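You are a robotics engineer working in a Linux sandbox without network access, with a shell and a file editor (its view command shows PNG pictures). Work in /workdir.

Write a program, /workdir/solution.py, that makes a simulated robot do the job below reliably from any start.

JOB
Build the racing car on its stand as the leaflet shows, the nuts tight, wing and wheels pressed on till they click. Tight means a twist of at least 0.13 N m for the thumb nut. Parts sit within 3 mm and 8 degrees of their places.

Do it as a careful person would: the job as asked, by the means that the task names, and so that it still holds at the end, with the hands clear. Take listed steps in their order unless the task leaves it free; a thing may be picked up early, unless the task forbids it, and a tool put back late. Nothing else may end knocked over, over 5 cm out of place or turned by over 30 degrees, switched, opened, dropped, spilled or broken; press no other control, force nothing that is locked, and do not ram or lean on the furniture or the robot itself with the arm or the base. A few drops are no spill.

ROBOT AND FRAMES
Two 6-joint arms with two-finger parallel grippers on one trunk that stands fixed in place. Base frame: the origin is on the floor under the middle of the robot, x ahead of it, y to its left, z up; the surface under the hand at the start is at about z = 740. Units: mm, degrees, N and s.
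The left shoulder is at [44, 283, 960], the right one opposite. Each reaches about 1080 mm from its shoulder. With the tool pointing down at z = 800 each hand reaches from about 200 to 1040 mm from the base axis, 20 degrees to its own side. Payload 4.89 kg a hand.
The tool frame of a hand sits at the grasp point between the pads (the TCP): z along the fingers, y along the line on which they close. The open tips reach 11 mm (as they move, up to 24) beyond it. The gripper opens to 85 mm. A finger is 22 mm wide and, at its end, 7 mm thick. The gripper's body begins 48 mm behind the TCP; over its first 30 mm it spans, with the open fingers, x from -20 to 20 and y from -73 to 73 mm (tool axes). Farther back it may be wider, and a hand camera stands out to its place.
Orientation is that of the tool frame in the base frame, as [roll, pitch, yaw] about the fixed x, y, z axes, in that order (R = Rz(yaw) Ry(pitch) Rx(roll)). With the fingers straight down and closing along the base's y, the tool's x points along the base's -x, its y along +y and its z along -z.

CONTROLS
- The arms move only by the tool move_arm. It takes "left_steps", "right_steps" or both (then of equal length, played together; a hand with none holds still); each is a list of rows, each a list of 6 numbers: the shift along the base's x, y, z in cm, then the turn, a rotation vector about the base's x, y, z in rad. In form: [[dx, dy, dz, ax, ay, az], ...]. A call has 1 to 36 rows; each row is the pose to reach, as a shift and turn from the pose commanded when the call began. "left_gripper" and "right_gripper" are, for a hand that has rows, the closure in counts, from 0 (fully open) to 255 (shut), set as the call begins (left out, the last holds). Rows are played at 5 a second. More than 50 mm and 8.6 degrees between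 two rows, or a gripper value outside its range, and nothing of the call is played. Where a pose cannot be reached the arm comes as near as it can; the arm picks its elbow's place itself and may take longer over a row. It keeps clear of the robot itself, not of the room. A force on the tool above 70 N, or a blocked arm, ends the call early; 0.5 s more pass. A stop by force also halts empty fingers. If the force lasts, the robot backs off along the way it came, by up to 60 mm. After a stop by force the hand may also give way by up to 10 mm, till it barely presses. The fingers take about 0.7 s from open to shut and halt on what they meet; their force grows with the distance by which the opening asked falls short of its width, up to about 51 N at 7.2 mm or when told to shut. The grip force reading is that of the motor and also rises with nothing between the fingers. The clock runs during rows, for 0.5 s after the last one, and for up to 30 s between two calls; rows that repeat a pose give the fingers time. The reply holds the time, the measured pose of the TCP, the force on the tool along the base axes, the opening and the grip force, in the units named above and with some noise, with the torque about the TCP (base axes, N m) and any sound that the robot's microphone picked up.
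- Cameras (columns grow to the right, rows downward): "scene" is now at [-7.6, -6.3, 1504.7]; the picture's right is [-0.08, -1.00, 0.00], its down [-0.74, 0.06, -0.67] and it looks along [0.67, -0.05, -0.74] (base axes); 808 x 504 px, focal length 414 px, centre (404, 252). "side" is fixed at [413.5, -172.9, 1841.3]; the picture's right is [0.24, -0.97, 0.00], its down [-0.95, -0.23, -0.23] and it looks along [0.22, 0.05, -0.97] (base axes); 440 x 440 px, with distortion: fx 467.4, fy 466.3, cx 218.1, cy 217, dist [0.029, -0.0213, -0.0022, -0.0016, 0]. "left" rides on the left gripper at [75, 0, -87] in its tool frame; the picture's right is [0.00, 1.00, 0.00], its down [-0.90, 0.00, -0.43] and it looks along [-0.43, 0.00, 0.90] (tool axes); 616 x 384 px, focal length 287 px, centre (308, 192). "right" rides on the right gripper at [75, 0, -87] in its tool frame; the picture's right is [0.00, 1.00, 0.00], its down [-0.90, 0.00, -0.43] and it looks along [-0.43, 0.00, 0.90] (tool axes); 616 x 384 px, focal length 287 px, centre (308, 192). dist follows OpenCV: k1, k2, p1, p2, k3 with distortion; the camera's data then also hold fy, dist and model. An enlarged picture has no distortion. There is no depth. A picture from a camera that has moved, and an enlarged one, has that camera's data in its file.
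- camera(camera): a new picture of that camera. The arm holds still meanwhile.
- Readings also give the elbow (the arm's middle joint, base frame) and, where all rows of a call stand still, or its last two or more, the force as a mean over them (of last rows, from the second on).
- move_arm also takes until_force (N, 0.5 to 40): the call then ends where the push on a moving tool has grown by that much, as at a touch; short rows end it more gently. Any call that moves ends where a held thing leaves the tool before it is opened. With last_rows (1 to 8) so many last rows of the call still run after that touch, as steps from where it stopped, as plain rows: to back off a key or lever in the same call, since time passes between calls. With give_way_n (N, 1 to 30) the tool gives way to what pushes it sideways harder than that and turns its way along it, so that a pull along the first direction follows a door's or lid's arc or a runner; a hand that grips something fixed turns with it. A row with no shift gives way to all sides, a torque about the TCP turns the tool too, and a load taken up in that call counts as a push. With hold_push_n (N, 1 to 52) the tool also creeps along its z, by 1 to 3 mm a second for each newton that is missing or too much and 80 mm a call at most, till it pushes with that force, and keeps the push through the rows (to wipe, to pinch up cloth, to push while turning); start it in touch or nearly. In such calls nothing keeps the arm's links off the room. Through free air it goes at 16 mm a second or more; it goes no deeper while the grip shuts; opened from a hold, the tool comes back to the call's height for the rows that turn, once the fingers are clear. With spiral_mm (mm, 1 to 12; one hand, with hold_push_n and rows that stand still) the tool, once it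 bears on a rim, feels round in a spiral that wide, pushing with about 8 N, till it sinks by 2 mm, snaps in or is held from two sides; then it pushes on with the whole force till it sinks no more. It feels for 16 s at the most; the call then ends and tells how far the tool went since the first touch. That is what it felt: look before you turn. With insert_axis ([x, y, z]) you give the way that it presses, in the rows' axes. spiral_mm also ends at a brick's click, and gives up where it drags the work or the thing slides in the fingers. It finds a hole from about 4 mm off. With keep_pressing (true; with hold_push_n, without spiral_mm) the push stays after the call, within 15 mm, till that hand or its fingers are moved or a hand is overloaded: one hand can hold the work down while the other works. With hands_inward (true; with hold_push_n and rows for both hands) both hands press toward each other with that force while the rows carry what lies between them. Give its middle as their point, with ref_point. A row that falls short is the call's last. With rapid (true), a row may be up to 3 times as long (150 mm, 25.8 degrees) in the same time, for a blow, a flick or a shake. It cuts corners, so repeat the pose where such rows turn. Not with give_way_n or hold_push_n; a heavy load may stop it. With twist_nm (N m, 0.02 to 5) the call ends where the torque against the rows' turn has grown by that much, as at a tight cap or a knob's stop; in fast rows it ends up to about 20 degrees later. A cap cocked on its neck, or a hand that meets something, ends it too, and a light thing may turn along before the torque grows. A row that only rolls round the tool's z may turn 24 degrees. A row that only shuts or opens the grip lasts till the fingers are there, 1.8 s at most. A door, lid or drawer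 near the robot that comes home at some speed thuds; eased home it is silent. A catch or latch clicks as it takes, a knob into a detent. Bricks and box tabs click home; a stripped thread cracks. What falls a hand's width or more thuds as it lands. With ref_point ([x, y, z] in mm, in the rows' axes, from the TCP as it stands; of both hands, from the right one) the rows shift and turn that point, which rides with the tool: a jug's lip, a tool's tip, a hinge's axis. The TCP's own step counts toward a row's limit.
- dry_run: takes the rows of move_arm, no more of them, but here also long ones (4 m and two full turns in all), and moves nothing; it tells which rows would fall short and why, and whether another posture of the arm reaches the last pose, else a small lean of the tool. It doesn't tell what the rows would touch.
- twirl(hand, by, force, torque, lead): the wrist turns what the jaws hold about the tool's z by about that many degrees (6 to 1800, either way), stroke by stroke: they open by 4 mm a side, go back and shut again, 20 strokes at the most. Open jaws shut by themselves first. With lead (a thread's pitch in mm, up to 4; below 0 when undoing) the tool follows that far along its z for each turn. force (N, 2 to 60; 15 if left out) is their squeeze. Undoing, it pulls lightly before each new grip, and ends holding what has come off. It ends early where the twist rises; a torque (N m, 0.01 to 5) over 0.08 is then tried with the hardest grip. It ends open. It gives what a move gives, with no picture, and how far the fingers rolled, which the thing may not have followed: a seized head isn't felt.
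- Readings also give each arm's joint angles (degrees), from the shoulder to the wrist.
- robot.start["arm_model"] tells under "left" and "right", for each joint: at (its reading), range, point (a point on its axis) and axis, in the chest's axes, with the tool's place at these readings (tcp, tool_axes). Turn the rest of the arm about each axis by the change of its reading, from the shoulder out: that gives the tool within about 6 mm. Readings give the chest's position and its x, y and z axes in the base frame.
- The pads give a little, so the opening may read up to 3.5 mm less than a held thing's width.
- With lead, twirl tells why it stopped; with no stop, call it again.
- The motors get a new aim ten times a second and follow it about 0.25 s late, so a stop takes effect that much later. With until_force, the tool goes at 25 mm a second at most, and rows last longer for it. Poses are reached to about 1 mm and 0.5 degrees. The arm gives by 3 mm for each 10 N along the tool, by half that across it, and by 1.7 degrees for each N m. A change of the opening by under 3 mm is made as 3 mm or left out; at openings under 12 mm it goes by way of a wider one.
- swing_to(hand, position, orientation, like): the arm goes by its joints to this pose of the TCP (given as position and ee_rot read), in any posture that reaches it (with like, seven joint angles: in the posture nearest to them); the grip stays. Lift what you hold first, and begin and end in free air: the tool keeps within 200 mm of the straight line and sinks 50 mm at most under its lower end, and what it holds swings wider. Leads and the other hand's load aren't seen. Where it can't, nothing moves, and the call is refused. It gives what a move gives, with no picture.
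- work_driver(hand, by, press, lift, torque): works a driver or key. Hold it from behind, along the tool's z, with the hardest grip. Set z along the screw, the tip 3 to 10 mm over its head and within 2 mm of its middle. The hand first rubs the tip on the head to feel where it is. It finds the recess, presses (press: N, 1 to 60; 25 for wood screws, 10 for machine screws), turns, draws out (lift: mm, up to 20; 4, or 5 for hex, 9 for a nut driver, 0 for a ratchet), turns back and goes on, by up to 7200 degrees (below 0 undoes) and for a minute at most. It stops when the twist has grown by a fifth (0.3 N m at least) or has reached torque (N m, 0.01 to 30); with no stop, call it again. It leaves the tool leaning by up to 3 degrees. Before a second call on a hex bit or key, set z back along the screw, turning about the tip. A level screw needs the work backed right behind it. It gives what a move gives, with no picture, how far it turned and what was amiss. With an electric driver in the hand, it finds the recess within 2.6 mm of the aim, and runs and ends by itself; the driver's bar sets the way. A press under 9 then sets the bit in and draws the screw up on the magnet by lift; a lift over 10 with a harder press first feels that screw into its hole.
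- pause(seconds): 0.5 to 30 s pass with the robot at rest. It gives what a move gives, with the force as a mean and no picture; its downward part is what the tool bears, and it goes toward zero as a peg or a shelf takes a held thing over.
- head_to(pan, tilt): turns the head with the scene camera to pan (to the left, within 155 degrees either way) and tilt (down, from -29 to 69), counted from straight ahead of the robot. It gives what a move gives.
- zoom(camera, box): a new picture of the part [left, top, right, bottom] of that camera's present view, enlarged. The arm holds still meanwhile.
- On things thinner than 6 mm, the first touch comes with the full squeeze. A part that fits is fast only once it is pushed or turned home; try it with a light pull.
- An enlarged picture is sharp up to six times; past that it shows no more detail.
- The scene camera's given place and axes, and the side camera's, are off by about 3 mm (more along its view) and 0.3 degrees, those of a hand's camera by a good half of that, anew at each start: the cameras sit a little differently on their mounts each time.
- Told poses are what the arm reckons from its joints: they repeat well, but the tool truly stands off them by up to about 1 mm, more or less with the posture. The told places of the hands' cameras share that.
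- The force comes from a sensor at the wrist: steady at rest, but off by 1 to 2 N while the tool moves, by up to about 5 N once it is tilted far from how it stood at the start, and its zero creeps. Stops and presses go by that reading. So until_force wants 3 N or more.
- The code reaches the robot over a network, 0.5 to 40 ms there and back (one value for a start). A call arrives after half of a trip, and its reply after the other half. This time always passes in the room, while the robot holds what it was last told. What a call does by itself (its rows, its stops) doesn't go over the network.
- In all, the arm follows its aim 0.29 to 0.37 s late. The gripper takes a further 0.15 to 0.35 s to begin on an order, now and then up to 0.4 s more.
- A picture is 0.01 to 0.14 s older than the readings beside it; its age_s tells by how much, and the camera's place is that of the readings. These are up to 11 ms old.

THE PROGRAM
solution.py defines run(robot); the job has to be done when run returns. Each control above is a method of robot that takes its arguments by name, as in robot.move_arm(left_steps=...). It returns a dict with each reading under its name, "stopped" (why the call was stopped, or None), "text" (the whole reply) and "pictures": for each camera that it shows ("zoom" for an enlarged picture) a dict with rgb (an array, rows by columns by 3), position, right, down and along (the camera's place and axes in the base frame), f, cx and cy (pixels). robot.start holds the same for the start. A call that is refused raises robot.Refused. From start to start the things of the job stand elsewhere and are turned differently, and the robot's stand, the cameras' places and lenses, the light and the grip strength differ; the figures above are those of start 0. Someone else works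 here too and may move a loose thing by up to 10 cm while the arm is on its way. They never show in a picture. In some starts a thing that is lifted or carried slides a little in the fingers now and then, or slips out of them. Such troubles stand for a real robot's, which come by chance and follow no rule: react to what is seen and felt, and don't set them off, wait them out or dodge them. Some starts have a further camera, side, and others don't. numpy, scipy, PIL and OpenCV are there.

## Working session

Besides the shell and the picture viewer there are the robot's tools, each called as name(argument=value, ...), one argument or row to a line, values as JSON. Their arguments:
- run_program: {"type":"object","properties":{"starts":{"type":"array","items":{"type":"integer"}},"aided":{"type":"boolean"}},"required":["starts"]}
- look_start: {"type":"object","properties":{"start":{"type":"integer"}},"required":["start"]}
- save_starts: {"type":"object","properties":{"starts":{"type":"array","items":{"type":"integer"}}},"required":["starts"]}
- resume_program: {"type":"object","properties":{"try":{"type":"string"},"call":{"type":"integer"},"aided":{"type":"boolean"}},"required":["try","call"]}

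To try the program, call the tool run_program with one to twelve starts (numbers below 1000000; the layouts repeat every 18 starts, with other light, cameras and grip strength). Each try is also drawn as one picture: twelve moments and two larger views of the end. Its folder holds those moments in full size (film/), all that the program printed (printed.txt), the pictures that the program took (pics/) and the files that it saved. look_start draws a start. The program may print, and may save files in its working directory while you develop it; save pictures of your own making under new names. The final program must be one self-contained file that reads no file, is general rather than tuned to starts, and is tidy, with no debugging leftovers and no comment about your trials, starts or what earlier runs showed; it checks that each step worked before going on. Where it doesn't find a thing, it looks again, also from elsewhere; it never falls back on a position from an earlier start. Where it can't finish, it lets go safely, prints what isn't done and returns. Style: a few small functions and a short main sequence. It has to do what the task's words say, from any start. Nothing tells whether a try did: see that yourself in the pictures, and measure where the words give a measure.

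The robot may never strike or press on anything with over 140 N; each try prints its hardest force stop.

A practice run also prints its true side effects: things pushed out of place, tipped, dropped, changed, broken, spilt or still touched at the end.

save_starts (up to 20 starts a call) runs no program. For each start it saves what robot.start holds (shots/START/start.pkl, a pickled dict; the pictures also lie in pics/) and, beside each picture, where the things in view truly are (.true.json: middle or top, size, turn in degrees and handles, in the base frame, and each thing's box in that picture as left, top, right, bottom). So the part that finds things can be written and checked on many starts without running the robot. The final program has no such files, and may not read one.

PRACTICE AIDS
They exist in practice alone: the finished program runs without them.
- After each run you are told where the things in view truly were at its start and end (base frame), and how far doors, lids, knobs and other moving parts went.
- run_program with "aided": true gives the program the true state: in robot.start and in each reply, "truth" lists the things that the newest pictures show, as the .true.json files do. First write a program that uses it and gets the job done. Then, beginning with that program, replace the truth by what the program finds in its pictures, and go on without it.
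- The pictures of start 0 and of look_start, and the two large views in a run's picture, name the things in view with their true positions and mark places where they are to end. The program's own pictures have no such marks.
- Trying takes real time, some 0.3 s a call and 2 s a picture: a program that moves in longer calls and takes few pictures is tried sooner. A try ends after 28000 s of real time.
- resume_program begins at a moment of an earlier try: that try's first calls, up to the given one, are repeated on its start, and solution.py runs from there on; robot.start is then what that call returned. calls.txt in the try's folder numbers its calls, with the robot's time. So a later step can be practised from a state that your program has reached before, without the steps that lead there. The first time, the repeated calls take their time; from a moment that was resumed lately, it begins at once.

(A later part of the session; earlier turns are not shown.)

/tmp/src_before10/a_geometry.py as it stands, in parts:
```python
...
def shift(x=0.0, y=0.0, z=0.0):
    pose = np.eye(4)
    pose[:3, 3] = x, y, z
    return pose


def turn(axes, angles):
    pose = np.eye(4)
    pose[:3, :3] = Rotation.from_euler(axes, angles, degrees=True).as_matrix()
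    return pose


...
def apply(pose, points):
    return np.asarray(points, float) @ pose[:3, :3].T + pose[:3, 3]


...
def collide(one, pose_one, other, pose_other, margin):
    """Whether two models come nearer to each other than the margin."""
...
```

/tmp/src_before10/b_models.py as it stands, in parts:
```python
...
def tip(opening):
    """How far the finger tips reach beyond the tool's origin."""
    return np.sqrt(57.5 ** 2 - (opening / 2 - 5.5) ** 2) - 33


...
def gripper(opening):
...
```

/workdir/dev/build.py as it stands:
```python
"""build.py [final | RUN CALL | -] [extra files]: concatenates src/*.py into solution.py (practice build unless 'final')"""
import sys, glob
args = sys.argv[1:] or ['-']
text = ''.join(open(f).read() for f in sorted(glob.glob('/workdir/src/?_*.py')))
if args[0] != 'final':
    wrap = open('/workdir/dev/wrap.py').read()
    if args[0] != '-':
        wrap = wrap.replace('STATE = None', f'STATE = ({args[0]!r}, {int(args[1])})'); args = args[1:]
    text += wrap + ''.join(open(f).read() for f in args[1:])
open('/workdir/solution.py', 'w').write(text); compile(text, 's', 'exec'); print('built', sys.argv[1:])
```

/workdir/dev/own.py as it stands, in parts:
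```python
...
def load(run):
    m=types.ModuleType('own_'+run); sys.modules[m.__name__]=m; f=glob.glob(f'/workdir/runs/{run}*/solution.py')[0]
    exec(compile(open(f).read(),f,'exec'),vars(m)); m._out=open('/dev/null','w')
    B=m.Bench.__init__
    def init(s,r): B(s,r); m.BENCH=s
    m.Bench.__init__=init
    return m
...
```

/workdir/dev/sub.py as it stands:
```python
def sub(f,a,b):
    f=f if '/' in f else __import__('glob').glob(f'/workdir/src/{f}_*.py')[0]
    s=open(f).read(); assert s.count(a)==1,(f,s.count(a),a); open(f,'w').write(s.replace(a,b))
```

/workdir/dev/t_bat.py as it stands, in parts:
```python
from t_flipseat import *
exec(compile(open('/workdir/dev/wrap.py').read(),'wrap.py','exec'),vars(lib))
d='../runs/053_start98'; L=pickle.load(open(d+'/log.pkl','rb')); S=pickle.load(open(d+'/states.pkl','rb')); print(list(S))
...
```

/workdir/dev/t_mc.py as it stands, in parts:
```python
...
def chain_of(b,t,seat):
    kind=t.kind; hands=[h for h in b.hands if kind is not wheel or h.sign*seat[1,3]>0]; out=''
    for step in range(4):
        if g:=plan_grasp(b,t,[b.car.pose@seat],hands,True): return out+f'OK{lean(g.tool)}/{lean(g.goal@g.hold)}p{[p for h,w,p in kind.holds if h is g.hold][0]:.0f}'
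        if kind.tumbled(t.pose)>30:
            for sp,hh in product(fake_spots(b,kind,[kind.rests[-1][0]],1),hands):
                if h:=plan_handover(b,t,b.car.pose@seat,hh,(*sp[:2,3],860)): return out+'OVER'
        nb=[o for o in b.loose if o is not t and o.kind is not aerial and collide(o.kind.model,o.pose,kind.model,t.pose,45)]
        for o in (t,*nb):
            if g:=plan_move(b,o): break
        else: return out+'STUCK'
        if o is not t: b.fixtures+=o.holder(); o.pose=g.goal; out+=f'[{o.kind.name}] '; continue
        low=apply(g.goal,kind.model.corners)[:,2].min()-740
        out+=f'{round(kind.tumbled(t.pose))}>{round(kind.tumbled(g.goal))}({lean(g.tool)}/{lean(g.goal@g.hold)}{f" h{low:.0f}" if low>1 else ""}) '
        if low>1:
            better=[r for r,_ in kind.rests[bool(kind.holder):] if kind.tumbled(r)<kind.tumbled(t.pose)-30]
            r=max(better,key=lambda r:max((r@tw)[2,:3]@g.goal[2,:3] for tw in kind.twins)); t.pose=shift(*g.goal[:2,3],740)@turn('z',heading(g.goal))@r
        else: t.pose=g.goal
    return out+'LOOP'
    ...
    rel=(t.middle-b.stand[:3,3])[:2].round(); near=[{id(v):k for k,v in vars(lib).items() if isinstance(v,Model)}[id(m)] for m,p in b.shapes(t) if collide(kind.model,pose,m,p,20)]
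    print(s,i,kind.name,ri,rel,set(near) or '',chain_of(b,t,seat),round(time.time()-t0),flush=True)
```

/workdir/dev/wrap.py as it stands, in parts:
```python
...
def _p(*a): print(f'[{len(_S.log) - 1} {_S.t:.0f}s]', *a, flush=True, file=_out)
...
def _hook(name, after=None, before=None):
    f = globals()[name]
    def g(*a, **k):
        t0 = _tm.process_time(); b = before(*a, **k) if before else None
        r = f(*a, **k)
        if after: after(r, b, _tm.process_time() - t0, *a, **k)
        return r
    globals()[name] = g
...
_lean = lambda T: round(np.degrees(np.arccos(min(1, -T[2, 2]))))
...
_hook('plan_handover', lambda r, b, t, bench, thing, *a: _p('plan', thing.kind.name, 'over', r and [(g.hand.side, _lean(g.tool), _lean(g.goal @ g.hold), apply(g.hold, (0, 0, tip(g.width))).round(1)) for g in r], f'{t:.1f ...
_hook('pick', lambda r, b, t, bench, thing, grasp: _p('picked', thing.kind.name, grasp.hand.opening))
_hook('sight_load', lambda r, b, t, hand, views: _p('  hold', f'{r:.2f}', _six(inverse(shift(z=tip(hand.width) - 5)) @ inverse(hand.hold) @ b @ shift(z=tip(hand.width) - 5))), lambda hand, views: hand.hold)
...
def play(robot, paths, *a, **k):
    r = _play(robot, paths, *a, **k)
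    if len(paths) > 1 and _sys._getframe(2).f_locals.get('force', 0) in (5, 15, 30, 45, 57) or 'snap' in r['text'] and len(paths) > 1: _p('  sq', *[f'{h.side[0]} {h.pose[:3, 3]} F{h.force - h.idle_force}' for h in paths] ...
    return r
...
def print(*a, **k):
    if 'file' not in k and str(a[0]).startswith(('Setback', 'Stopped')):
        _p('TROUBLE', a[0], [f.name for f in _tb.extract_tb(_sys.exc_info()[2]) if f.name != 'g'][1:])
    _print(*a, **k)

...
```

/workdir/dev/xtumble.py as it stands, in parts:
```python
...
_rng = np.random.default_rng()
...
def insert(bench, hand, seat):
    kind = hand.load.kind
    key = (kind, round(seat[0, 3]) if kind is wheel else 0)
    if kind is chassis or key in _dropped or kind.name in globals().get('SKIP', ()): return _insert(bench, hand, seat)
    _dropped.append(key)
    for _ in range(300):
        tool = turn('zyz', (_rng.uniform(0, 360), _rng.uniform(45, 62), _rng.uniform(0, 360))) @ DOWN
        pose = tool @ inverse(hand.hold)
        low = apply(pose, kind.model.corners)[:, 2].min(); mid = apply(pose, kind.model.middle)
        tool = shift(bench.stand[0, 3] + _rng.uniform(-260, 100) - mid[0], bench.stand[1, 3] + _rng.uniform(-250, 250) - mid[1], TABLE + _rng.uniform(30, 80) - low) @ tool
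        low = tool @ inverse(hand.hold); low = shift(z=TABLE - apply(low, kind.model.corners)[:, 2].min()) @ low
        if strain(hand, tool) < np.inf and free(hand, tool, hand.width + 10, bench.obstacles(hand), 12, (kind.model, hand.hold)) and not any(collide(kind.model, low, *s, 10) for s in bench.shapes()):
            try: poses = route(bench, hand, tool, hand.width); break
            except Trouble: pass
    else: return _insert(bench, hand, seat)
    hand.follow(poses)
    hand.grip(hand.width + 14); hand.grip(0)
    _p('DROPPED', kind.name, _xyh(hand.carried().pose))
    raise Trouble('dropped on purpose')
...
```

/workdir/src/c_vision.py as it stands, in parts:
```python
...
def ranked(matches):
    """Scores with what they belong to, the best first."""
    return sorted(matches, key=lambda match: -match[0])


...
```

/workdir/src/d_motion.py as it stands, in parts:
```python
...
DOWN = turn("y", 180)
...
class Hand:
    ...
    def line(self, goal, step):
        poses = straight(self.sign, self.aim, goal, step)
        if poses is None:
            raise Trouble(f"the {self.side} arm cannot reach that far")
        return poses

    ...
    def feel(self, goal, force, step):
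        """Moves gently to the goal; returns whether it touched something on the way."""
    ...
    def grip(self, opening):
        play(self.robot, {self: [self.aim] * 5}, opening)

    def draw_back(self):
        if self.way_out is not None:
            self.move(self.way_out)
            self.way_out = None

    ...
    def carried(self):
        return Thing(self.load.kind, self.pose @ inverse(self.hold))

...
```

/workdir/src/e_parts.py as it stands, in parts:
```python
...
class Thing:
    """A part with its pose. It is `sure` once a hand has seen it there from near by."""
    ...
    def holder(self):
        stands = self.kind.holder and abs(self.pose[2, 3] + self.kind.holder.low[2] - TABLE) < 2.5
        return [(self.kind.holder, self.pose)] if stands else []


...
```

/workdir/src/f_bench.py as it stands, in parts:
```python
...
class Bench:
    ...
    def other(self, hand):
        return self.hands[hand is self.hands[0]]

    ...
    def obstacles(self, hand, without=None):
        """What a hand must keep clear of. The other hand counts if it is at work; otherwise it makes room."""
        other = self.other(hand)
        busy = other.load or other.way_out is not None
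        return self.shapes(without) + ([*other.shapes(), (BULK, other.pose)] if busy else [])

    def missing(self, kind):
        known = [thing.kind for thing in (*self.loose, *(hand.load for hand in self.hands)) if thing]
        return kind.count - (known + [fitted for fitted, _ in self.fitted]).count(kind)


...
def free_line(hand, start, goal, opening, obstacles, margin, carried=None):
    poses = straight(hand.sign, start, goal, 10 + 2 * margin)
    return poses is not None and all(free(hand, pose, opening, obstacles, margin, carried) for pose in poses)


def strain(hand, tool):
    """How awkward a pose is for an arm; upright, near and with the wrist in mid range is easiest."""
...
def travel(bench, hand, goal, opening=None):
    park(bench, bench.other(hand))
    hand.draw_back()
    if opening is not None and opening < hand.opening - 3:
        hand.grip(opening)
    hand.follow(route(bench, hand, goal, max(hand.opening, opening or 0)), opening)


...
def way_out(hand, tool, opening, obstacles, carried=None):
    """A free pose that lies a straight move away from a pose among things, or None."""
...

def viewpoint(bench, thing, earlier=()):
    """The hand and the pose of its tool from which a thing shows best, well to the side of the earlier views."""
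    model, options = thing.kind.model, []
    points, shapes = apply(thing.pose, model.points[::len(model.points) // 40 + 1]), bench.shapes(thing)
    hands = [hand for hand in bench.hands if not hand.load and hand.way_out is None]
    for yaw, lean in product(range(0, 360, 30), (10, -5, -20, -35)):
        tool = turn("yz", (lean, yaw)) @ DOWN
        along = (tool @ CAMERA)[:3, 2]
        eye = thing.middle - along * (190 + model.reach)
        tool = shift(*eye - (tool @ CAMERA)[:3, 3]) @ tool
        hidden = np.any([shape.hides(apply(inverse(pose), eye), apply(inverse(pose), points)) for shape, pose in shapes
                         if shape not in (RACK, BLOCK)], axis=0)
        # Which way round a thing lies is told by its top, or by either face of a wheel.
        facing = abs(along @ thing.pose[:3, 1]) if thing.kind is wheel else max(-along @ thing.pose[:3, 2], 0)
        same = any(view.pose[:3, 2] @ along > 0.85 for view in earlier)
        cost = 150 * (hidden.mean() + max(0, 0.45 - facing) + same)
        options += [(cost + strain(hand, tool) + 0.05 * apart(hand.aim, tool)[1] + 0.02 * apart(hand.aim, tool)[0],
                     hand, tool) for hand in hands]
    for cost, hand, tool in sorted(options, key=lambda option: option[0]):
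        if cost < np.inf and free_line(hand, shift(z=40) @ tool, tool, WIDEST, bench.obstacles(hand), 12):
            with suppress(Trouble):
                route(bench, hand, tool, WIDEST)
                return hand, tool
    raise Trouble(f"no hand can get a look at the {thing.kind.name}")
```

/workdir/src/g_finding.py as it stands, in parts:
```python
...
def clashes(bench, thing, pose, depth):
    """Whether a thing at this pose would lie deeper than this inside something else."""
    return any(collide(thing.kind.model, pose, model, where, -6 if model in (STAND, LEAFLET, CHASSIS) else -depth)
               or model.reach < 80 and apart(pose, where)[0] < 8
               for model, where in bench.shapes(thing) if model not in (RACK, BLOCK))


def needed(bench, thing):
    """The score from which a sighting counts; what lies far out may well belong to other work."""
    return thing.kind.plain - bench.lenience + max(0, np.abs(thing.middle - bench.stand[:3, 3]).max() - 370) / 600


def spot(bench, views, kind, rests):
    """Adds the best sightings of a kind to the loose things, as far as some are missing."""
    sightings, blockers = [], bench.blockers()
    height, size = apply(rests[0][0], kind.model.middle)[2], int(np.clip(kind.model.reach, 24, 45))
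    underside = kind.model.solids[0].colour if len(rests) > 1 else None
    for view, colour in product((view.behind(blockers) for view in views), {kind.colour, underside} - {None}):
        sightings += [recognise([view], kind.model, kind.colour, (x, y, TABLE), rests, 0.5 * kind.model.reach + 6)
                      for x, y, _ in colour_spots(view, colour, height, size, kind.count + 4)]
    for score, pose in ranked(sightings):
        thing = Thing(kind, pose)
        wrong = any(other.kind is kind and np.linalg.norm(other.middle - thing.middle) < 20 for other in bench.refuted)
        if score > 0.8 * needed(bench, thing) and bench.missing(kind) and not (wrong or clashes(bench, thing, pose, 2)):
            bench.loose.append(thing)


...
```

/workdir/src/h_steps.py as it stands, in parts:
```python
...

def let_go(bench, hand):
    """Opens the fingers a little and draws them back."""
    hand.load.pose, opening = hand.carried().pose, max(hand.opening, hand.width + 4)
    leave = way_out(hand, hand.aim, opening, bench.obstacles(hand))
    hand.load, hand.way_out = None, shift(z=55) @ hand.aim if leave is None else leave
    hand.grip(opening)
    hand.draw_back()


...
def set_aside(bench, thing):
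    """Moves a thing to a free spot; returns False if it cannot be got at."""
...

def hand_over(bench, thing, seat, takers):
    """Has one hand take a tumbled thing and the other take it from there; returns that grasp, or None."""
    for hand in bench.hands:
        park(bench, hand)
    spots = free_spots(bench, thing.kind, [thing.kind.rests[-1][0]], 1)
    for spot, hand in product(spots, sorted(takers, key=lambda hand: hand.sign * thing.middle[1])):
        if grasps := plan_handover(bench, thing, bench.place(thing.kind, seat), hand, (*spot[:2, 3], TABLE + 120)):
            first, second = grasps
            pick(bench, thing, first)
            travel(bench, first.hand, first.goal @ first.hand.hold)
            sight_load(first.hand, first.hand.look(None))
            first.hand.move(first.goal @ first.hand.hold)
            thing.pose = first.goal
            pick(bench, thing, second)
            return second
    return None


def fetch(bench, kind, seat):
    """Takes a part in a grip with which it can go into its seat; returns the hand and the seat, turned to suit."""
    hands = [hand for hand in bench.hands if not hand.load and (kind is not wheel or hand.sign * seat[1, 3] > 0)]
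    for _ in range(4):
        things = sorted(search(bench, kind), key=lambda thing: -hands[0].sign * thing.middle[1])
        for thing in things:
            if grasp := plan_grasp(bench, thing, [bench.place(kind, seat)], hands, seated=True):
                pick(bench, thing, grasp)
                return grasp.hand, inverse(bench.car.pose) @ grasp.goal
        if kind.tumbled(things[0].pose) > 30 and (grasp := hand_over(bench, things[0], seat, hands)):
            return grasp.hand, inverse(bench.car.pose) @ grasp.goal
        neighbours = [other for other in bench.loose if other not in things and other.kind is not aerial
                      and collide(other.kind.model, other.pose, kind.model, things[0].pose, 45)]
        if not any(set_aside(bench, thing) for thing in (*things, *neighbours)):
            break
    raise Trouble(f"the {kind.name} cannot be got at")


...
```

```bash
cd /workdir/dev && cat > /tmp/e1.py <<'EOF'
from sub import sub
sub('g','''    for score, pose in ranked(sightings):
        thing = Thing(kind, pose)
        wrong = any(other.kind is kind and np.linalg.norm(other.middle - thing.middle) < 20 for other in bench.refuted)
        if score > 0.8 * needed(bench, thing) and bench.missing(kind) and not (wrong or clashes(bench, thing, pose, 2)):
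            bench.loose.append(thing)
''','''    for surplus, pose in ranked((score - 0.8 * needed(bench, Thing(kind, pose)), pose) for score, pose in sightings):
        thing = Thing(kind, pose)
        wrong = any(other.kind is kind and np.linalg.norm(other.middle - thing.middle) < 20 for other in bench.refuted)
        if surplus > 0 and bench.missing(kind) and not (wrong or clashes(bench, thing, pose, 2)):
            bench.loose.append(thing)
''')
sub('f','''def viewpoint(bench''','''def plan_drag(bench, thing):
    """A hand, poses for its shut fingers on the way to a thing and just over it, and a shift into the open; or None."""
    model, shapes = thing.kind.model, bench.shapes(thing)

    def room(move, margins):
        return sum(not any(collide(model, move @ thing.pose, *shape, margin) for shape in shapes) for margin in margins)

    moves = [shift(*apply(turn("z", yaw), (45, 0, 0))) for yaw in range(0, 360, 20)]
    moves = [move for move in moves if all(room(shift(*share * move[:3, 3]), [-2]) for share in (0.1, 0.3, 0.6))]
    moves = sorted(moves, key=lambda move: -room(move, range(0, 60, 4)))[:4]
    for lean, move, yaw, roll in product((0, 20, 40, 55), moves, range(0, 360, 30), range(0, 360, 90)):
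        tool = shift(*thing.middle) @ turn("zyz", (roll, lean, yaw)) @ DOWN @ shift(z=-tip(0))
        hand = min(bench.hands, key=lambda hand: strain(hand, tool))
        while collide(gripper(0), tool, model, thing.pose, 3):
            tool = shift(z=1) @ tool
        if strain(hand, tool) < np.inf and free_line(hand, shift(z=-3) @ tool, move @ tool, 0, shapes, 2):
            ways = [way_out(hand, pose, 0, shapes) for pose in (tool, move @ tool)]
            if all(way is not None for way in ways):
                return hand, ways[0], tool, move
    return None


def viewpoint(bench''')
sub('h','''def hand_over(bench''','''def drag(bench, thing):
    """Draws a thing into the open under the shut finger tips; returns False if even they do not get at it."""
    plan = plan_drag(bench, thing)
    if plan:
        hand, way_in, tool, move = plan
        travel(bench, hand, way_in, 0)
        hand.way_out = hand.aim
        if not hand.feel(tool, 5, 4):
            hand.feel(shift(z=-7) @ tool, 4, 1)
        bench.handled.add(thing.kind)
        thing.pose, thing.sure = move @ thing.pose, False
        play(bench.robot, {hand: hand.line(move @ hand.aim, 4)})
        hand.move(shift(z=4) @ hand.aim)
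        withdraw(bench, hand, 0)
    return bool(plan)


def hand_over(bench''')
sub('h','''def let_go(bench, hand):
    """Opens the fingers a little and draws them back."""
    hand.load.pose, opening = hand.carried().pose, max(hand.opening, hand.width + 4)
    leave = way_out(hand, hand.aim, opening, bench.obstacles(hand))
    hand.load, hand.way_out = None, shift(z=55) @ hand.aim if leave is None else leave
    hand.grip(opening)
    hand.draw_back()
''','''def withdraw(bench, hand, opening):
    """Sets the fingers to an opening and draws them back from among things."""
    leave = way_out(hand, hand.aim, opening, bench.obstacles(hand))
    hand.load, hand.way_out = None, shift(z=55) @ hand.aim if leave is None else leave
    hand.grip(opening)
    hand.draw_back()


def let_go(bench, hand):
    hand.load.pose = hand.carried().pose
    withdraw(bench, hand, max(hand.opening, hand.width + 4))
''')
sub('h','''    for _ in range(4):
        things = sorted(''','''    for _ in range(6):
        things = sorted(''')
sub('h','''        if not any(set_aside(bench, thing) for thing in (*things, *neighbours)):
''','''        if not any(set_aside(bench, thing) for thing in (*things, *neighbours)) and not drag(bench, things[0]):
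''')
sub('/workdir/dev/t_mc.py',"        else: return out+'STUCK'\n","""        else:
            t1=time.time(); d=plan_drag(b,t)
            if not d: return out+f'STUCK {time.time()-t1:.0f}s'
            t.pose=d[3]@t.pose; out+=f'DRAG{lean(d[2])}{d[3][:2,3].round()} {time.time()-t1:.0f}s '; continue
""")
sub('/workdir/dev/t_mc.py',"    print(s,i,kind.name","    if near: print(s,i,kind.name")
sub('/workdir/dev/wrap.py',"_hook('pick',","_hook('plan_drag', lambda r, b, t, bench, thing: _p('plan', thing.kind.name, 'drag', r and (r[0].side, _lean(r[2]), r[3][:2, 3]), f'{t:.1f}s'))\n_hook('pick',")
EOF
PYTHONPATH=.:$PYTHONPATH python3 /tmp/e1.py; (OMP_NUM_THREADS=1 PYTHONPATH=.:$PYTHONPATH timeout 500 python3 t_mc.py 1 110 > /tmp/f1.txt 2>&1 & OMP_NUM_THREADS=1 PYTHONPATH=.:$PYTHONPATH timeout 500 python3 t_mc.py 2 110 > /tmp/f2.txt 2>&1; wait; cat /tmp/f1.txt /tmp/f2.txt | wc -l;  cat /tmp/f1.txt /tmp/f2.txt | grep 'STUCK\|LOOP\|Error\|DRAG')
```

```text
124
8 7 thumb nut 1 [ 45. -61.] {'STAND'} DRAG20[ -8. -44.] 2s 90>30(15/45 h4) OK0/0p12 23
2 8 aerial 0 [-54. -83.] {'STAND'} [wing] DRAG0[  8. -44.] 0s OK31/60p31 51
6 6 thumb nut 1 [-88.  29.] {'STAND'} STUCK 2s 6
2 1 receiver 0 [-80.  19.] {'STAND'} STUCK 2s 4
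7 0 controller 1 [83. 42.] {'STAND', 'CHASSIS'} STUCK 2s 5
4 0 controller 1 [ 52. -67.] {'STAND', 'CHASSIS'} [wing] DRAG0[  8. -44.] 0s OVER 7
0 7 thumb nut 2 [ 89. -13.] {'STAND'} STUCK 2s 8
14 8 aerial 0 [  57. -250.] {'BLOCK'} DRAG0[-34.  29.] 0s OK31/60p31 26
6 13 wheel 1 [-100.   -2.] {'SERVO', 'CHASSIS', 'BUMPER', 'BATTERY', 'STAND'} STUCK 2s 12
1 11 wheel 1 [109.  22.] {'STAND', 'CHASSIS'} STUCK 2s 11
0 13 wheel 2 [-97.  16.] {'SERVO', 'CHASSIS', 'BUMPER', 'BATTERY', 'STAND'} STUCK 2s 13
11 7 thumb nut 1 [16. 65.] {'STAND'} DRAG20[ 8. 44.] 3s 90>30(15/45 h4) OK0/0p12 26
2 3 motor 0 [87. 23.] {'STAND', 'CHASSIS'} STUCK 2s 7
17 7 thumb nut 0 [77. -1.] {'STAND'} STUCK 2s 5
4 1 receiver 1 [150.  23.] {'LEAFLET'} [wing] DRAG40[-22.  39.] 1s [battery] 90>90(45/45) LOOP 11
2 3 motor 1 [81. 68.] {'STAND', 'CHASSIS'} DRAG0[ 8. 44.] 0s OVER 8
1 3 motor 1 [-37.  77.] {'CHASSIS', 'STAND'} DRAG0[23. 39.] 0s OVER 7
16 3 motor 0 [94. 38.] {'CHASSIS', 'STAND'} STUCK 2s 8
14 3 motor 0 [-98.  -2.] {'CHASSIS', 'SERVO', 'STAND'} [bumper] [bumper] STUCK 2s 17
3 5 strap 1 [-19.  80.] {'STAND'} DRAG0[42. 15.] 0s OVER 6
17 6 thumb nut 2 [-77. -11.] {'STAND'} STUCK 2s 9
3 13 wheel 1 [-96.   3.] {'CHASSIS', 'BATTERY', 'STAND', 'BUMPER', 'SERVO'} STUCK 2s 12
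2 1 receiver 4 [-112.   28.] {'CHASSIS'} STUCK 2s 4
```

```bash
cd /workdir/dev; grep -h END ../runs/05[13]*/log.txt; grep -h "TROUBLE" ../runs/04[57]*/log.txt ../runs/051*/log.txt | grep -i "slip\|missed" | sed 's/.*Setback: //' | cut -c1-120 | sort | uniq -c | sort -rn
```

```text
[252 457s] END real 562 cpu 82
[671 1314s] END real 2094 cpu 85
[966 1916s] END real 2648 cpu 147
[635 1404s] END real 1639 cpu 104
[1313 2286s] END real 3050 cpu 211
[1249 2932s] END real 3746 cpu 818
[597 1107s] END real 1044 cpu 179
[815 1741s] END real 1782 cpu 440
      6 the fingers missed the thumb nut. ['clear_stand', '<genexpr>', 'set_aside', 'pick']
      4 the aerial slipped out of the fingers. ['fit', 'fetch', 'pick', 'draw_back', 'move', 'follow', 'check_load']
      3 the wing slipped out of the fingers. ['fit', 'fetch', 'pick', 'draw_back', 'move', 'follow', 'check_load']
      3 the thumb nut slipped out of the fingers. ['fit', 'fetch', '<genexpr>', 'set_aside', 'put_down', 'travel', 'follow', 'ch
      1 the wing slipped out of the fingers. ['stand_back', 'recover', 'put_down', 'move', 'follow', 'check_load']
      1 the wheel slipped out of the fingers. ['fit', 'insert', 'travel', 'follow', 'check_load']
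      1 the wheel slipped out of the fingers. ['fit', 'fetch', 'pick', 'draw_back', 'move', 'follow', 'check_load']
      1 the thumb nut slipped out of the fingers. ['fit', 'insert', 'travel', 'follow', 'check_load']
      1 the thumb nut slipped out of the fingers. ['fit', 'fetch', 'pick', 'draw_back', 'move', 'follow', 'check_load']
      1 the fingers missed the wing. ['clear_stand', '<genexpr>', 'set_aside', 'pick']
      1 the chassis slipped out of the fingers. ['seat_chassis', 'pick', 'draw_back', 'move', 'follow', 'check_load']
      1 the chassis slipped out of the fingers. ['clear_stand', 'set_aside', 'put_down', 'travel', 'follow', 'check_load']
      1 the chassis slipped out of the fingers. ['clear_stand', 'set_aside', 'pick', 'draw_back', 'move', 'follow', 'check_load'
      1 the bumper slipped out of the fingers. ['clear_stand', '<genexpr>', 'set_aside', 'put_down', 'travel', 'follow', 'check_
      1 the aerial slipped out of the fingers. ['recover', 'put_down', 'travel', 'follow', 'check_load']
```

```bash
cd /workdir/dev && sed -i 's/_rng.uniform(-260, 100)/_rng.uniform(max(-260, 470 - bench.stand[0, 3]), 100)/; s/_rng.uniform(-250, 250)/_rng.uniform(-200, 200)/' xtumble.py && cat >> xtumble.py <<'EOF'
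SKIP = ('controller', 'servo', 'motor')
_dragged, _search = [], search
def search(bench, kind):
    things = _search(bench, kind)
    for t in things:
        if any(k is kind for k, _ in _dropped) and kind not in _dragged and not t.holder() and _rng.random() < .6:
            _dragged.append(kind); before = t.middle
            if drag(bench, t):
                _p('DRAGGED', kind.name, before, t.middle)
                return _search(bench, kind)
    return things
EOF
python3 build.py - xtumble.py
```

```text
built ['-', 'xtumble.py']
```

run_program(
  starts=[101,102],
  aided=true,
)

```text
start 101: the program ran to its end; ended at 3072 s after 1283 calls; force stops 0; side effects: rc wheel3 on the floor; picture: runs/054_start101/film.png
truly, at the start (base frame, mm): car battery middle [835.0, 137.0, 751.0], turned 6.0 degrees; finned controller middle [830.0, 18.0, 751.0], turned 75.0 degrees; small receiver middle [742.0, -185.0, 749.0], turned -49.0 degrees; steering servo middle [604.0, -342.0, 757.0], turned -2.0 degrees; car motor middle [771.0, 25.0, 753.0], turned 87.0 degrees; battery strap middle [977.0, 178.0, 747.0], turned -92.0 degrees; front bumper middle [734.0, -273.0, 748.0], turned -110.0 degrees; aerial tube middle [768.0, -394.0, 808.0], turned -62.0 degrees; racing wheel middle [542.0, 94.0, 776.0], turned -4.0 degrees; racing wheel middle [537.0, 27.0, 776.0], turned 176.0 degrees; racing wheel middle [626.0, 88.0, 776.0], turned -4.0 degrees; racing wheel middle [621.0, 20.0, 776.0], turned 176.0 degrees; thumb nut middle [594.0, -195.0, 746.0], turned 29.0 degrees; rear wing middle [833.0, -289.0, 750.0], turned -87.0 degrees; wheel board middle [580.0, 57.0, 746.0], turned -94.0 degrees; propeller duct middle [645.0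, -492.0, 754.0], turned -90.0 degrees
truly, at the end (base frame, mm): car battery middle [700.0, -67.0, 794.0], turned 91.0 degrees; finned controller middle [742.0, -115.0, 794.0], turned 91.0 degrees; small receiver middle [702.0, -115.0, 792.0], turned -89.0 degrees; steering servo middle [655.0, -116.0, 800.0], turned -89.0 degrees; car motor middle [784.0, -89.0, 797.0], turned 91.0 degrees; battery strap middle [699.0, -66.0, 812.0], turned 91.0 degrees; front bumper middle [586.0, -92.0, 791.0], turned -89.0 degrees; aerial tube middle [783.0, -126.0, 843.0], turned -163.0 degrees; racing wheel middle [813.0, -20.0, 796.0], turned 1.0 degrees; racing wheel middle [815.0, -158.0, 796.0], turned -179.0 degrees; racing wheel middle [615.0, -160.0, 796.0], turned 1.0 degrees; racing wheel middle [993.0, 22.0, 12.0], turned 109.0 degrees; thumb nut middle [640.0, -67.0, 815.0], turned 19.0 degrees; thumb nut middle [758.0, -65.0, 815.0], turned 48.0 degrees; rear wing middle [844.0, -88.0, 840.0], turned -89.0 degrees; aerial block middle [768.0, -394.0, 751.0], turned -62.0 degrees
truly, parts that move: brown mailer right front ear turns from 90 (shut) to 0 (open) degrees: -0 at the start, -0 to -0 on the way, -0 at the end; brown mailer front wall turns from 90 (shut) to 0 (open) degrees: 0 at the start, 0 to 0 on the way, 0 at the end
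Setback: dropped on purpose.
Setback: dropped on purpose.
Setback: dropped on purpose.
Setback: dropped on purpose.
Setback: dropped on purpose.
Setback: dropped on purpose.
Setback: dropped on purpose.
Setback: dropped on purpose.
Setback: dropped on purpose.
lf.rgb
          ~~~~~~~~~~~~~~~~^^^^^^^^^^^^^^^^^^^^^^^^^^^^^^^
cv2.error: OpenCV(4.12.0) /io/opencv/modules/imgproc/src/smooth.dispatch.cpp:293: error: (-215:Assertion failed) ksize.width > 0 && ksize.width % 2 == 1 && ksize.height > 0 && ksize.height % 2 == 1 in function 'createGaussianKernels'

start 102: the program ran to its end; ended at 2557 s after 1195 calls; force stops 0; side effects: none; picture: runs/054_start102/film.png
truly, at the start (base frame, mm): car battery middle [809.0, 336.0, 751.0], turned -91.0 degrees; finned controller middle [466.0, -60.0, 751.0], turned 9.0 degrees; small receiver middle [902.0, -7.0, 749.0], turned -132.0 degrees; steering servo middle [580.0, 55.0, 757.0], turned 44.0 degrees; car motor middle [770.0, 216.0, 753.0], turned -31.0 degrees; battery strap middle [869.0, 234.0, 747.0], turned 45.0 degrees; front bumper middle [830.0, -31.0, 748.0], turned -120.0 degrees; aerial tube middle [867.0, -169.0, 808.0], turned -125.0 degrees; racing wheel middle [548.0, 215.0, 776.0], turned 16.0 degrees; racing wheel middle [566.0, 150.0, 776.0], turned -164.0 degrees; racing wheel middle [629.0, 238.0, 776.0], turned 16.0 degrees; racing wheel middle [647.0, 172.0, 776.0], turned -164.0 degrees; thumb nut middle [551.0, -99.0, 746.0], turned 41.0 degrees; thumb nut middle [522.0, -177.0, 746.0], turned 91.0 degrees; rear wing middle [698.0, -48.0, 750.0], turned 160.0 degrees; propeller duct middle [695.0, -342.0, 754.0], turned -90.0 degrees
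truly, at the end (base frame, mm): car battery middle [753.0, 83.0, 794.0], turned 90.0 degrees; finned controller middle [795.0, 35.0, 794.0], turned -90.0 degrees; small receiver middle [754.0, 35.0, 792.0], turned -90.0 degrees; steering servo middle [707.0, 35.0, 800.0], turned -90.0 degrees; car motor middle [836.0, 60.0, 798.0], turned -89.0 degrees; battery strap middle [751.0, 84.0, 812.0], turned -90.0 degrees; front bumper middle [635.0, 52.0, 796.0], turned -90.0 degrees; aerial tube middle [836.0, 22.0, 843.0], turned -135.0 degrees; racing wheel middle [666.0, 128.0, 796.0], turned -180.0 degrees; racing wheel middle [866.0, -9.0, 796.0], turned 0.0 degrees; racing wheel middle [866.0, 129.0, 796.0], turned 180.0 degrees; racing wheel middle [666.0, -9.0, 796.0], turned 0.0 degrees; thumb nut middle [693.0, 83.0, 815.0], turned -112.0 degrees; thumb nut middle [811.0, 84.0, 815.0], turned 107.0 degrees; rear wing middle [896.0, 60.0, 840.0], turned -90.0 degrees; brown mailer right front ear middle [598.0, 699.0, 741.0], turned to -0.0 degrees (shut 90.0, open 0.0)
truly, parts that move: brown mailer right front ear turns from 90 (shut) to 0 (open) degrees: -0 at the start, -0 to -0 on the way, -0 at the end
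Setback: dropped on purpose.
Setback: dropped on purpose.
Setback: dropped on purpose.
Setback: dropped on purpose.
Setback: dropped on purpose.
Setback: dropped on purpose.
Setback: dropped on purpose.
Setback: dropped on purpose.
Setback: dropped on purpose.
Setback: the left arm finds no free way.
The car is built.
```

```bash
cd /workdir/dev; grep -v '  car\|  hold\|  sq\|STATE\|  feel\|spot .* \[\] \|  bump\|  left' ../runs/054_start102/log.txt | cut -c1-200 | sed 's/  */ /g; s/array//g' | awk '/DROPPED/{f=1} f' | grep -v "last look.*True\|picked\|dropped on purpose" | head -150
```

```text
[234 418s] DROPPED receiver [ 668.9 -110.7 801.4 -66.9]
[240 427s] askew 0.02 [ 631. -123.1 736.8 72.6 62.8 74.7] 7s
[240 427s] confirm receiver 49 False 0.02 v2 [ 668.9 -110.7 751.9 -66.9] moved [0. 0.] true-est [ 89. -58.3 -8.9] yaw 11.0 tilt 180
[245 439s] spot receiver [[753.0, -172.0, 740.0, -79.0]] 3.9s
[251 453s] confirm receiver 180 True 1681.50 v2 [ 751.6 -169.7 758.5 -79.5] moved [ 18.6 180. ] true-est [-0.6 -0.3 -0.2] yaw 11.0 tilt 180
[251 453s] plan receiver seat None 0.0s
[253 458s] plan receiver over None 0.4s
[253 458s] plan receiver over None 0.4s
[254 458s] plan receiver aside ('right', 30, 60, ([ 0. , 0.8, 11.2]), ([606., -39., 751., 180.])) 0.9s
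[275 498s] confirm receiver 90 True 1456.75 v2 [606.7 -39.8 750.9 180. ] moved [0.4 0. ] true-est [ 0.2 -0.5 0.1] yaw 94.0 tilt 90
[275 498s] plan receiver drag ('right', 0, ([ 22.5 , -38.97])) 0.1s
[283 518s] DRAGGED receiver [606.75 -30.53 750.85] [629.25 -69.5 750.85]
[292 533s] confirm receiver 90 True 2180.75 v3 [607.2 -42.7 750.8 179.6] moved [42.2 0.3] true-est [ 0.7 -0.6 0.2] yaw -89.0 tilt 90
[292 533s] plan receiver seat None 0.1s
[294 539s] plan receiver over [('right', 0, 45, ([-0. , -9. , 12.5])), ('left', 45, 0, ([0. , 0. , 9.5]))] 0.3s
[328 603s] SEAT receiver True 3 0.72 [ 0.5 0.2 1.1 -0.8 -0.6 0.2] true-est [0.1 0.6 0.2] yaw -90.0 tilt 0
[328 603s] plan servo seat ('left', 0, 0, ([ 0., 0., 10.]), ([711., 35., 784., 0.])) 0.4s
[349 642s] SEAT servo True 3 0.73 [-0.9 0. 0.9 0.1 0.7 0. ] true-est [-0.7 -0.5 -0.3] yaw -90.0 tilt 0
[349 642s] plan motor seat ('left', 0, 0, ([ 0. , 0. , 15.5]), ([838., 61., 785., 0.])) 0.6s
[370 675s] SEAT motor True 3 0.71 [-0.1 -0.4 0.9 -1.4 0.1 0.5] true-est [-0.5 0.6 0.1] yaw -90.0 tilt 1
[370 675s] plan battery seat ('left', 0, 0, ([-28., 0., 9.]), ([754., 84., 783., 0.])) 0.4s
[382 705s] DROPPED battery [572.9 -65.3 822.6 176. ]
[388 715s] confirm battery 0 True 6693.50 v2 [564. -70.9 740. -2.3] moved [ 39. 177.6] true-est [ 0. -0.1 0. ] yaw 88.0 tilt 0
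[388 715s] plan battery drag ('right', 0, ([34.47, 28.93])) 0.1s
[397 742s] DRAGGED battery [563.98 -70.87 750.95] [598.45 -41.95 750.95]
[403 749s] confirm battery 0 True 6622.75 v2 [564.3 -69.6 740. -2.3] moved [44. 0.] true-est [-0.3 -0.4 0. ] yaw 88.0 tilt 0
[403 749s] plan battery seat ('left', 0, 0, ([-28., 0., 9.]), ([ 754., 84., 783., -180.])) 0.4s
[423 786s] SEAT battery True 3 0.90 [-0.2 0.4 -0.1 0.1 -0.2 -0. ] true-est [-0.6 -0.5 -0.6] yaw 90.0 tilt 0
[423 786s] plan strap seat ('left', 0, 0, ([0. , 0. , 5.5]), ([754., 84., 806., 0.])) 0.7s
[434 811s] DROPPED strap [794.8 144.1 846.7 38.7]
[440 821s] confirm strap 101 True 0.82 v2 [800.9 195.2 748.5 147.6] moved [ 64.1 113.8] true-est [ 0.3 -0.2 -0.1] yaw -122.0 tilt 100
[440 821s] plan strap drag ('left', 0, ([ 7.81, 44.32])) 0.1s
[448 842s] DRAGGED strap [804.75 201.18 747.08] [812.56 245.49 747.08]
[454 850s] confirm strap 101 True 0.84 v2 [800.8 195.4 748.5 147.7] moved [44.8 0. ] true-est [ 0.4 -0.4 -0.1] yaw -122.0 tilt 100
[454 850s] plan strap seat None 0.1s
[456 856s] plan strap over [('left', 11, 45, ([42. , -3. , 1.6])), ('right', 45, 0, ([0. , 0. , 5.5]))] 2.0s
[489 923s] SEAT strap True 3 0.78 [-0.7 0.3 -0. 0.5 -0.2 -0.3] true-est [-0.9 -0.2 -1.3] yaw -90.0 tilt 0
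[489 923s] plan thumb nut seat ('right', 0, 0, ([0., 0., 4.]), ([ 694., 85., 809., -150.])) 1.7s
[499 948s] DROPPED thumb nut [587.7 43.5 782.5 59.4]
[505 959s] confirm thumb nut 0 True 0.70 v2 [585.4 46.5 740. -0.4] moved [ 7.5 74.7] true-est [-0.4 -0.5 -0.5] yaw -109.0 tilt 0
[505 959s] plan thumb nut drag ('left', 0, ([ -7.81, -44.32])) 0.1s
[514 983s] DRAGGED thumb nut [585.37 46.49 746.45] [577.55 2.18 746.45]
[520 990s] askew 0.40 [ 581.5 38.4 747.6 -125.3 -92.8 -71.8] 6s
[520 990s] confirm thumb nut 0 False 0.40 v2 [577.6 2.2 740. -0.4] moved [0. 0.] true-est [ 7.4 43.8 -0.5] yaw -109.0 tilt 0
[525 1000s] spot thumb nut [[585.0, 46.0, 740.0, 9.0]] 0.3s
[531 1013s] confirm thumb nut 0 True 0.65 v2 [585.9 45.8 740. 10.2] moved [0.5 1.2] true-est [-0.9 0.2 -0.5] yaw -109.0 tilt 0
[531 1013s] plan thumb nut seat ('left', 0, 0, ([0., 0., 4.]), ([694., 85., 809., -15.])) 1.3s
[547 1095s] ! twirl ['fingers rolled: 720.0']
[549 1149s] ! twirl ['fingers rolled: 720.0']
[551 1203s] ! twirl ['fingers rolled: 720.0']
[553 1218s] ! twirl ['fingers rolled: 16.0', 'stopped: the twist at the wrist rose to the torque asked for']
[558 1222s] SEAT thumb nut True 3 0.61 [-0.1 0.5 2. 0.7 -2.4 -0.5] true-est [-0.7 -0.2 -0.3] yaw -112.0 tilt 0
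[558 1222s] plan thumb nut seat ('left', 0, 0, ([0., 0., 4.]), ([813., 84., 809., -15.])) 1.1s
[573 1300s] ! twirl ['fingers rolled: 720.0']
[575 1354s] ! twirl ['fingers rolled: 720.0']
[577 1408s] ! twirl ['fingers rolled: 720.0']
[579 1423s] ! twirl ['fingers rolled: 1.0', 'stopped: the twist at the wrist rose to the torque asked for']
[584 1427s] SEAT thumb nut True 3 0.55 [-0.7 0.5 2.8 0.9 -1.8 0.2] true-est [-0.7 0.4 -0. ] yaw 107.0 tilt 0
[584 1427s] plan aerial seat ('right', 15, 15, ([-2.3, 0. , 95.3]), ([ 838., 24., 783., -164.])) 1.3s
[596 1458s] DROPPED aerial [617.2 -62.2 814.6 81.8]
[605 1478s] askew 0.28 [ 585.6 1.9 826.1 -159.6 -58.9 20.4] 8s
[605 1478s] confirm aerial 50 False 0.28 v3 [617.2 -62.2 742.6 81.8] moved [0. 0.] true-est [-23.7 90.1 -37.2] yaw -170.0 tilt 92
[610 1492s] spot aerial [[560.0, -7.0, 745.0, -172.0]] 0.6s
[616 1502s] confirm aerial 91 True 0.60 v2 [ 563.8 -7.2 745.3 -172.1] moved [4.1 0.4] true-est [-0.6 0.7 0.3] yaw -170.0 tilt 92
[616 1502s] plan aerial drag ('left', 0, ([ 34.47, -28.93])) 0.1s
[624 1523s] DRAGGED aerial [555.58 52.25 743.74] [590.05 23.33 743.74]
[630 1531s] confirm aerial 91 True 0.62 v2 [ 578.7 -19.4 745.3 -171.2] moved [25.7 0.9] true-est [-0.5 0.2 0.3] yaw -178.0 tilt 92
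[630 1531s] plan aerial seat ('right', 31, 60, ([-2.6, 0. , 20.4]), ([838., 24., 783., 61.])) 11.3s
[682 1620s] SEAT aerial True 3 0.70 [-2.8 0.1 0.8 0. 2.9 0. ] true-est [ 0.5 -0.5 -0.9] yaw -134.0 tilt 0
[682 1620s] plan wing seat ('left', 15, 15, ([0.8, 0. , 9.6]), ([891., 62., 831., 1.])) 1.3s
[694 1656s] DROPPED wing [603.7 -59.8 840. 93.2]
[700 1667s] confirm wing 0 True 0.78 v2 [592. -48.6 740. 46.2] moved [53. 68.7] true-est [-0.1 0.3 -0.1] yaw -44.0 tilt 0
[700 1667s] plan wing drag ('right', 0, ([-42.29, 15.39])) 0.2s
[709 1698s] DRAGGED wing [596.11 -44.32 750.05] [553.82 -28.93 750.05]
[715 1706s] confirm wing 0 True 0.77 v2 [588.9 -47.4 740. 46.2] moved [41.7 0.1] true-est [-0. -0.9 -0.1] yaw -44.0 tilt 0
[715 1706s] plan wing seat ('left', 15, 15, ([0.8, 0. , 9.6]), ([891., 62., 831., 1.])) 1.6s
[749 1777s] ! move_arm ['heard: snap']
[763 1794s] SEAT wing True 3 0.53 [ 0.3 0. -0.7 -0.2 -0.1 0. ] true-est [ 0.1 0.5 -0.6] yaw -89.0 tilt 0
[763 1794s] plan bumper seat ('left', 0, 0, ([ -0. , -45.5, 12. ]), ([ 639., 59., 784., -179.])) 0.3s
[774 1824s] DROPPED bumper [ 649.1 -137.6 836.4 78.8]
[781 1840s] askew 0.15 [ 698.5 -188. 775.5 -43.3 28.4 94.9] 3s
[781 1840s] confirm bumper 52 False 0.10 v2 [ 649.1 -137.6 761.4 78.8] moved [0. 0.] true-est [110.1 -56.9 -18.4] yaw 31.0 tilt 0
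[786 1846s] spot bumper [[758.0, -190.0, 740.0, 121.0]] 3.7s
[792 1860s] confirm bumper 0 True 3555.75 v2 [ 756.3 -188.1 740. 120.5] moved [2.6 0.1] true-est [-0.3 -0.9 -0.2] yaw 31.0 tilt 0
[792 1860s] plan bumper drag ('right', 0, ([-7.81, 44.32])) 0.1s
[800 1880s] DRAGGED bumper [ 756.27 -188.09 748.18] [ 748.46 -143.77 748.18]
[806 1887s] confirm bumper 0 True 3965.75 v2 [ 756.2 -187.8 740. 120.7] moved [44.7 0.2] true-est [-0.2 -1.2 -0.2] yaw 31.0 tilt 0
[806 1887s] plan bumper seat ('right', 0, 0, ([ -0. , -45.5, 12. ]), ([ 639., 59., 784., -179.])) 0.2s
[848 1944s] SEAT bumper True 3 0.80 [-0. -0. -0.2 0. -0. 0.6] true-est [ 1.1 -0.1 -1.1] yaw -89.0 tilt 0
[848 1944s] plan wheel seat ('right', 15, 15, ([0. , 2.3, 8.7]), ([ 866., -6., 797., -180.])) 1.4s
[858 1974s] DROPPED wheel [855.9 -56.6 818.9 9.6]
[864 1983s] confirm wheel 90 True 0.63 v2 [905.4 -64.7 751.9 0.2] moved [53.1 82.8] true-est [-0.4 -0.3 0.1] yaw -176.0 tilt 0
[864 1983s] plan wheel drag ('right', 20, ([-42.29, -15.39])) 0.3s
[872 2003s] DRAGGED wheel [905.44 -64.7 751.9 ] [863.15 -80.09 751.9 ]
[878 2011s] confirm wheel 90 True 0.62 v2 [902.7 -64.9 751.9 2.4] moved [42.4 2.2] true-est [-0.7 -1.1 0.1] yaw -176.0 tilt 0
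[878 2011s] plan wheel seat ('right', 45, 45, ([0. , 2.1, 2.1]), ([ 866., -6., 797., -180.])) 2.2s
[918 2081s] ! move_arm ['heard: snap']
[932 2098s] SEAT wheel True 3 0.66 [ 0. -1.5 -0.5 -0.6 -0.6 -0. ] true-est [-0.3 -2.3 -0.9] yaw 0.0 tilt 90
[932 2098s] plan wheel seat ('left', 0, 0, ([-0., -7., -9.]), ([ 865., 129., 797., -180.])) 0.6s
[1010 2211s] ! move_arm ['heard: snap']
[1017 2220s] JUMP [638.0, 56.0, 795.0] [762.0, 60.0, 811.0]
[1026 2230s] SEAT wheel True 3 0.52 [ 0.2 -0.3 -2. 0. 3.3 0.4] true-est [-0. 1.8 -0.6] yaw 179.0 tilt 90
[1026 2230s] plan wheel seat ('right', 0, 0, ([ 0., 0., -9.]), ([666., -7., 797., -0.])) 0.3s
[1037 2260s] DROPPED wheel [ 644.6 -118.8 800.4 -175.7]
[1043 2269s] askew 0.22 [650. -68.5 763.3 42.2 12. 158.1] 9s
[1043 2269s] confirm wheel 25 False 0.22 v2 [ 644.6 -118.8 770.4 -175.7] moved [0. 0.] true-est [-11.6 68.8 -18.4] yaw 7.0 tilt 180
[1048 2284s] spot wheel [[612.0, -48.0, 776.0, 82.0]] 8.9s
[1054 2304s] confirm wheel 90 True 0.64 v2 [632.9 -49. 751.9 11.1] moved [ 31.6 109.6] true-est [ 0.1 -1. 0.1] yaw 7.0 tilt 180
[1054 2304s] plan wheel seat ('right', 60, 30, ([-0. , -0.5, 0.9]), ([666., -7., 797., 180.])) 1.4s
[1071 2342s] TROUBLE Setback: the left arm finds no free way. ['fit', 'press_home', 'brace', 'travel', 'route']
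[1087 2371s] confirm wheel 0 True 0.66 v2 [568.3 59.8 767.7 -1. ] moved [2.1 1. ] true-est [-0.3 0.2 -0.7] yaw 179.0 tilt 90
[1087 2371s] plan wheel seat ('right', 0, 0, ([ 0., 0., -9.]), ([665., -6., 797., -0.])) 0.4s
[1120 2437s] ! move_arm ['heard: snap']
[1135 2455s] SEAT wheel True 3 0.60 [-0. -1.6 -0.6 -0.7 -0.4 -0.1] true-est [ 0.3 -1.4 -1.2] yaw -1.0 tilt 90
[1135 2455s] plan wheel seat ('left', 0, 0, ([ 0., 0., -9.]), ([666., 129., 797., 179.])) 0.3s
[1167 2512s] ! move_arm ['heard: snap']
[1183 2532s] SEAT wheel True 3 0.47 [ 0.1 -0.3 -1.8 -0.1 0.8 0.2] true-est [-0.4 1.3 -0.6] yaw -180.0 tilt 90
[1194 2553s] UNSEATED []
[1195 2557s] END real 3837 cpu 227
```

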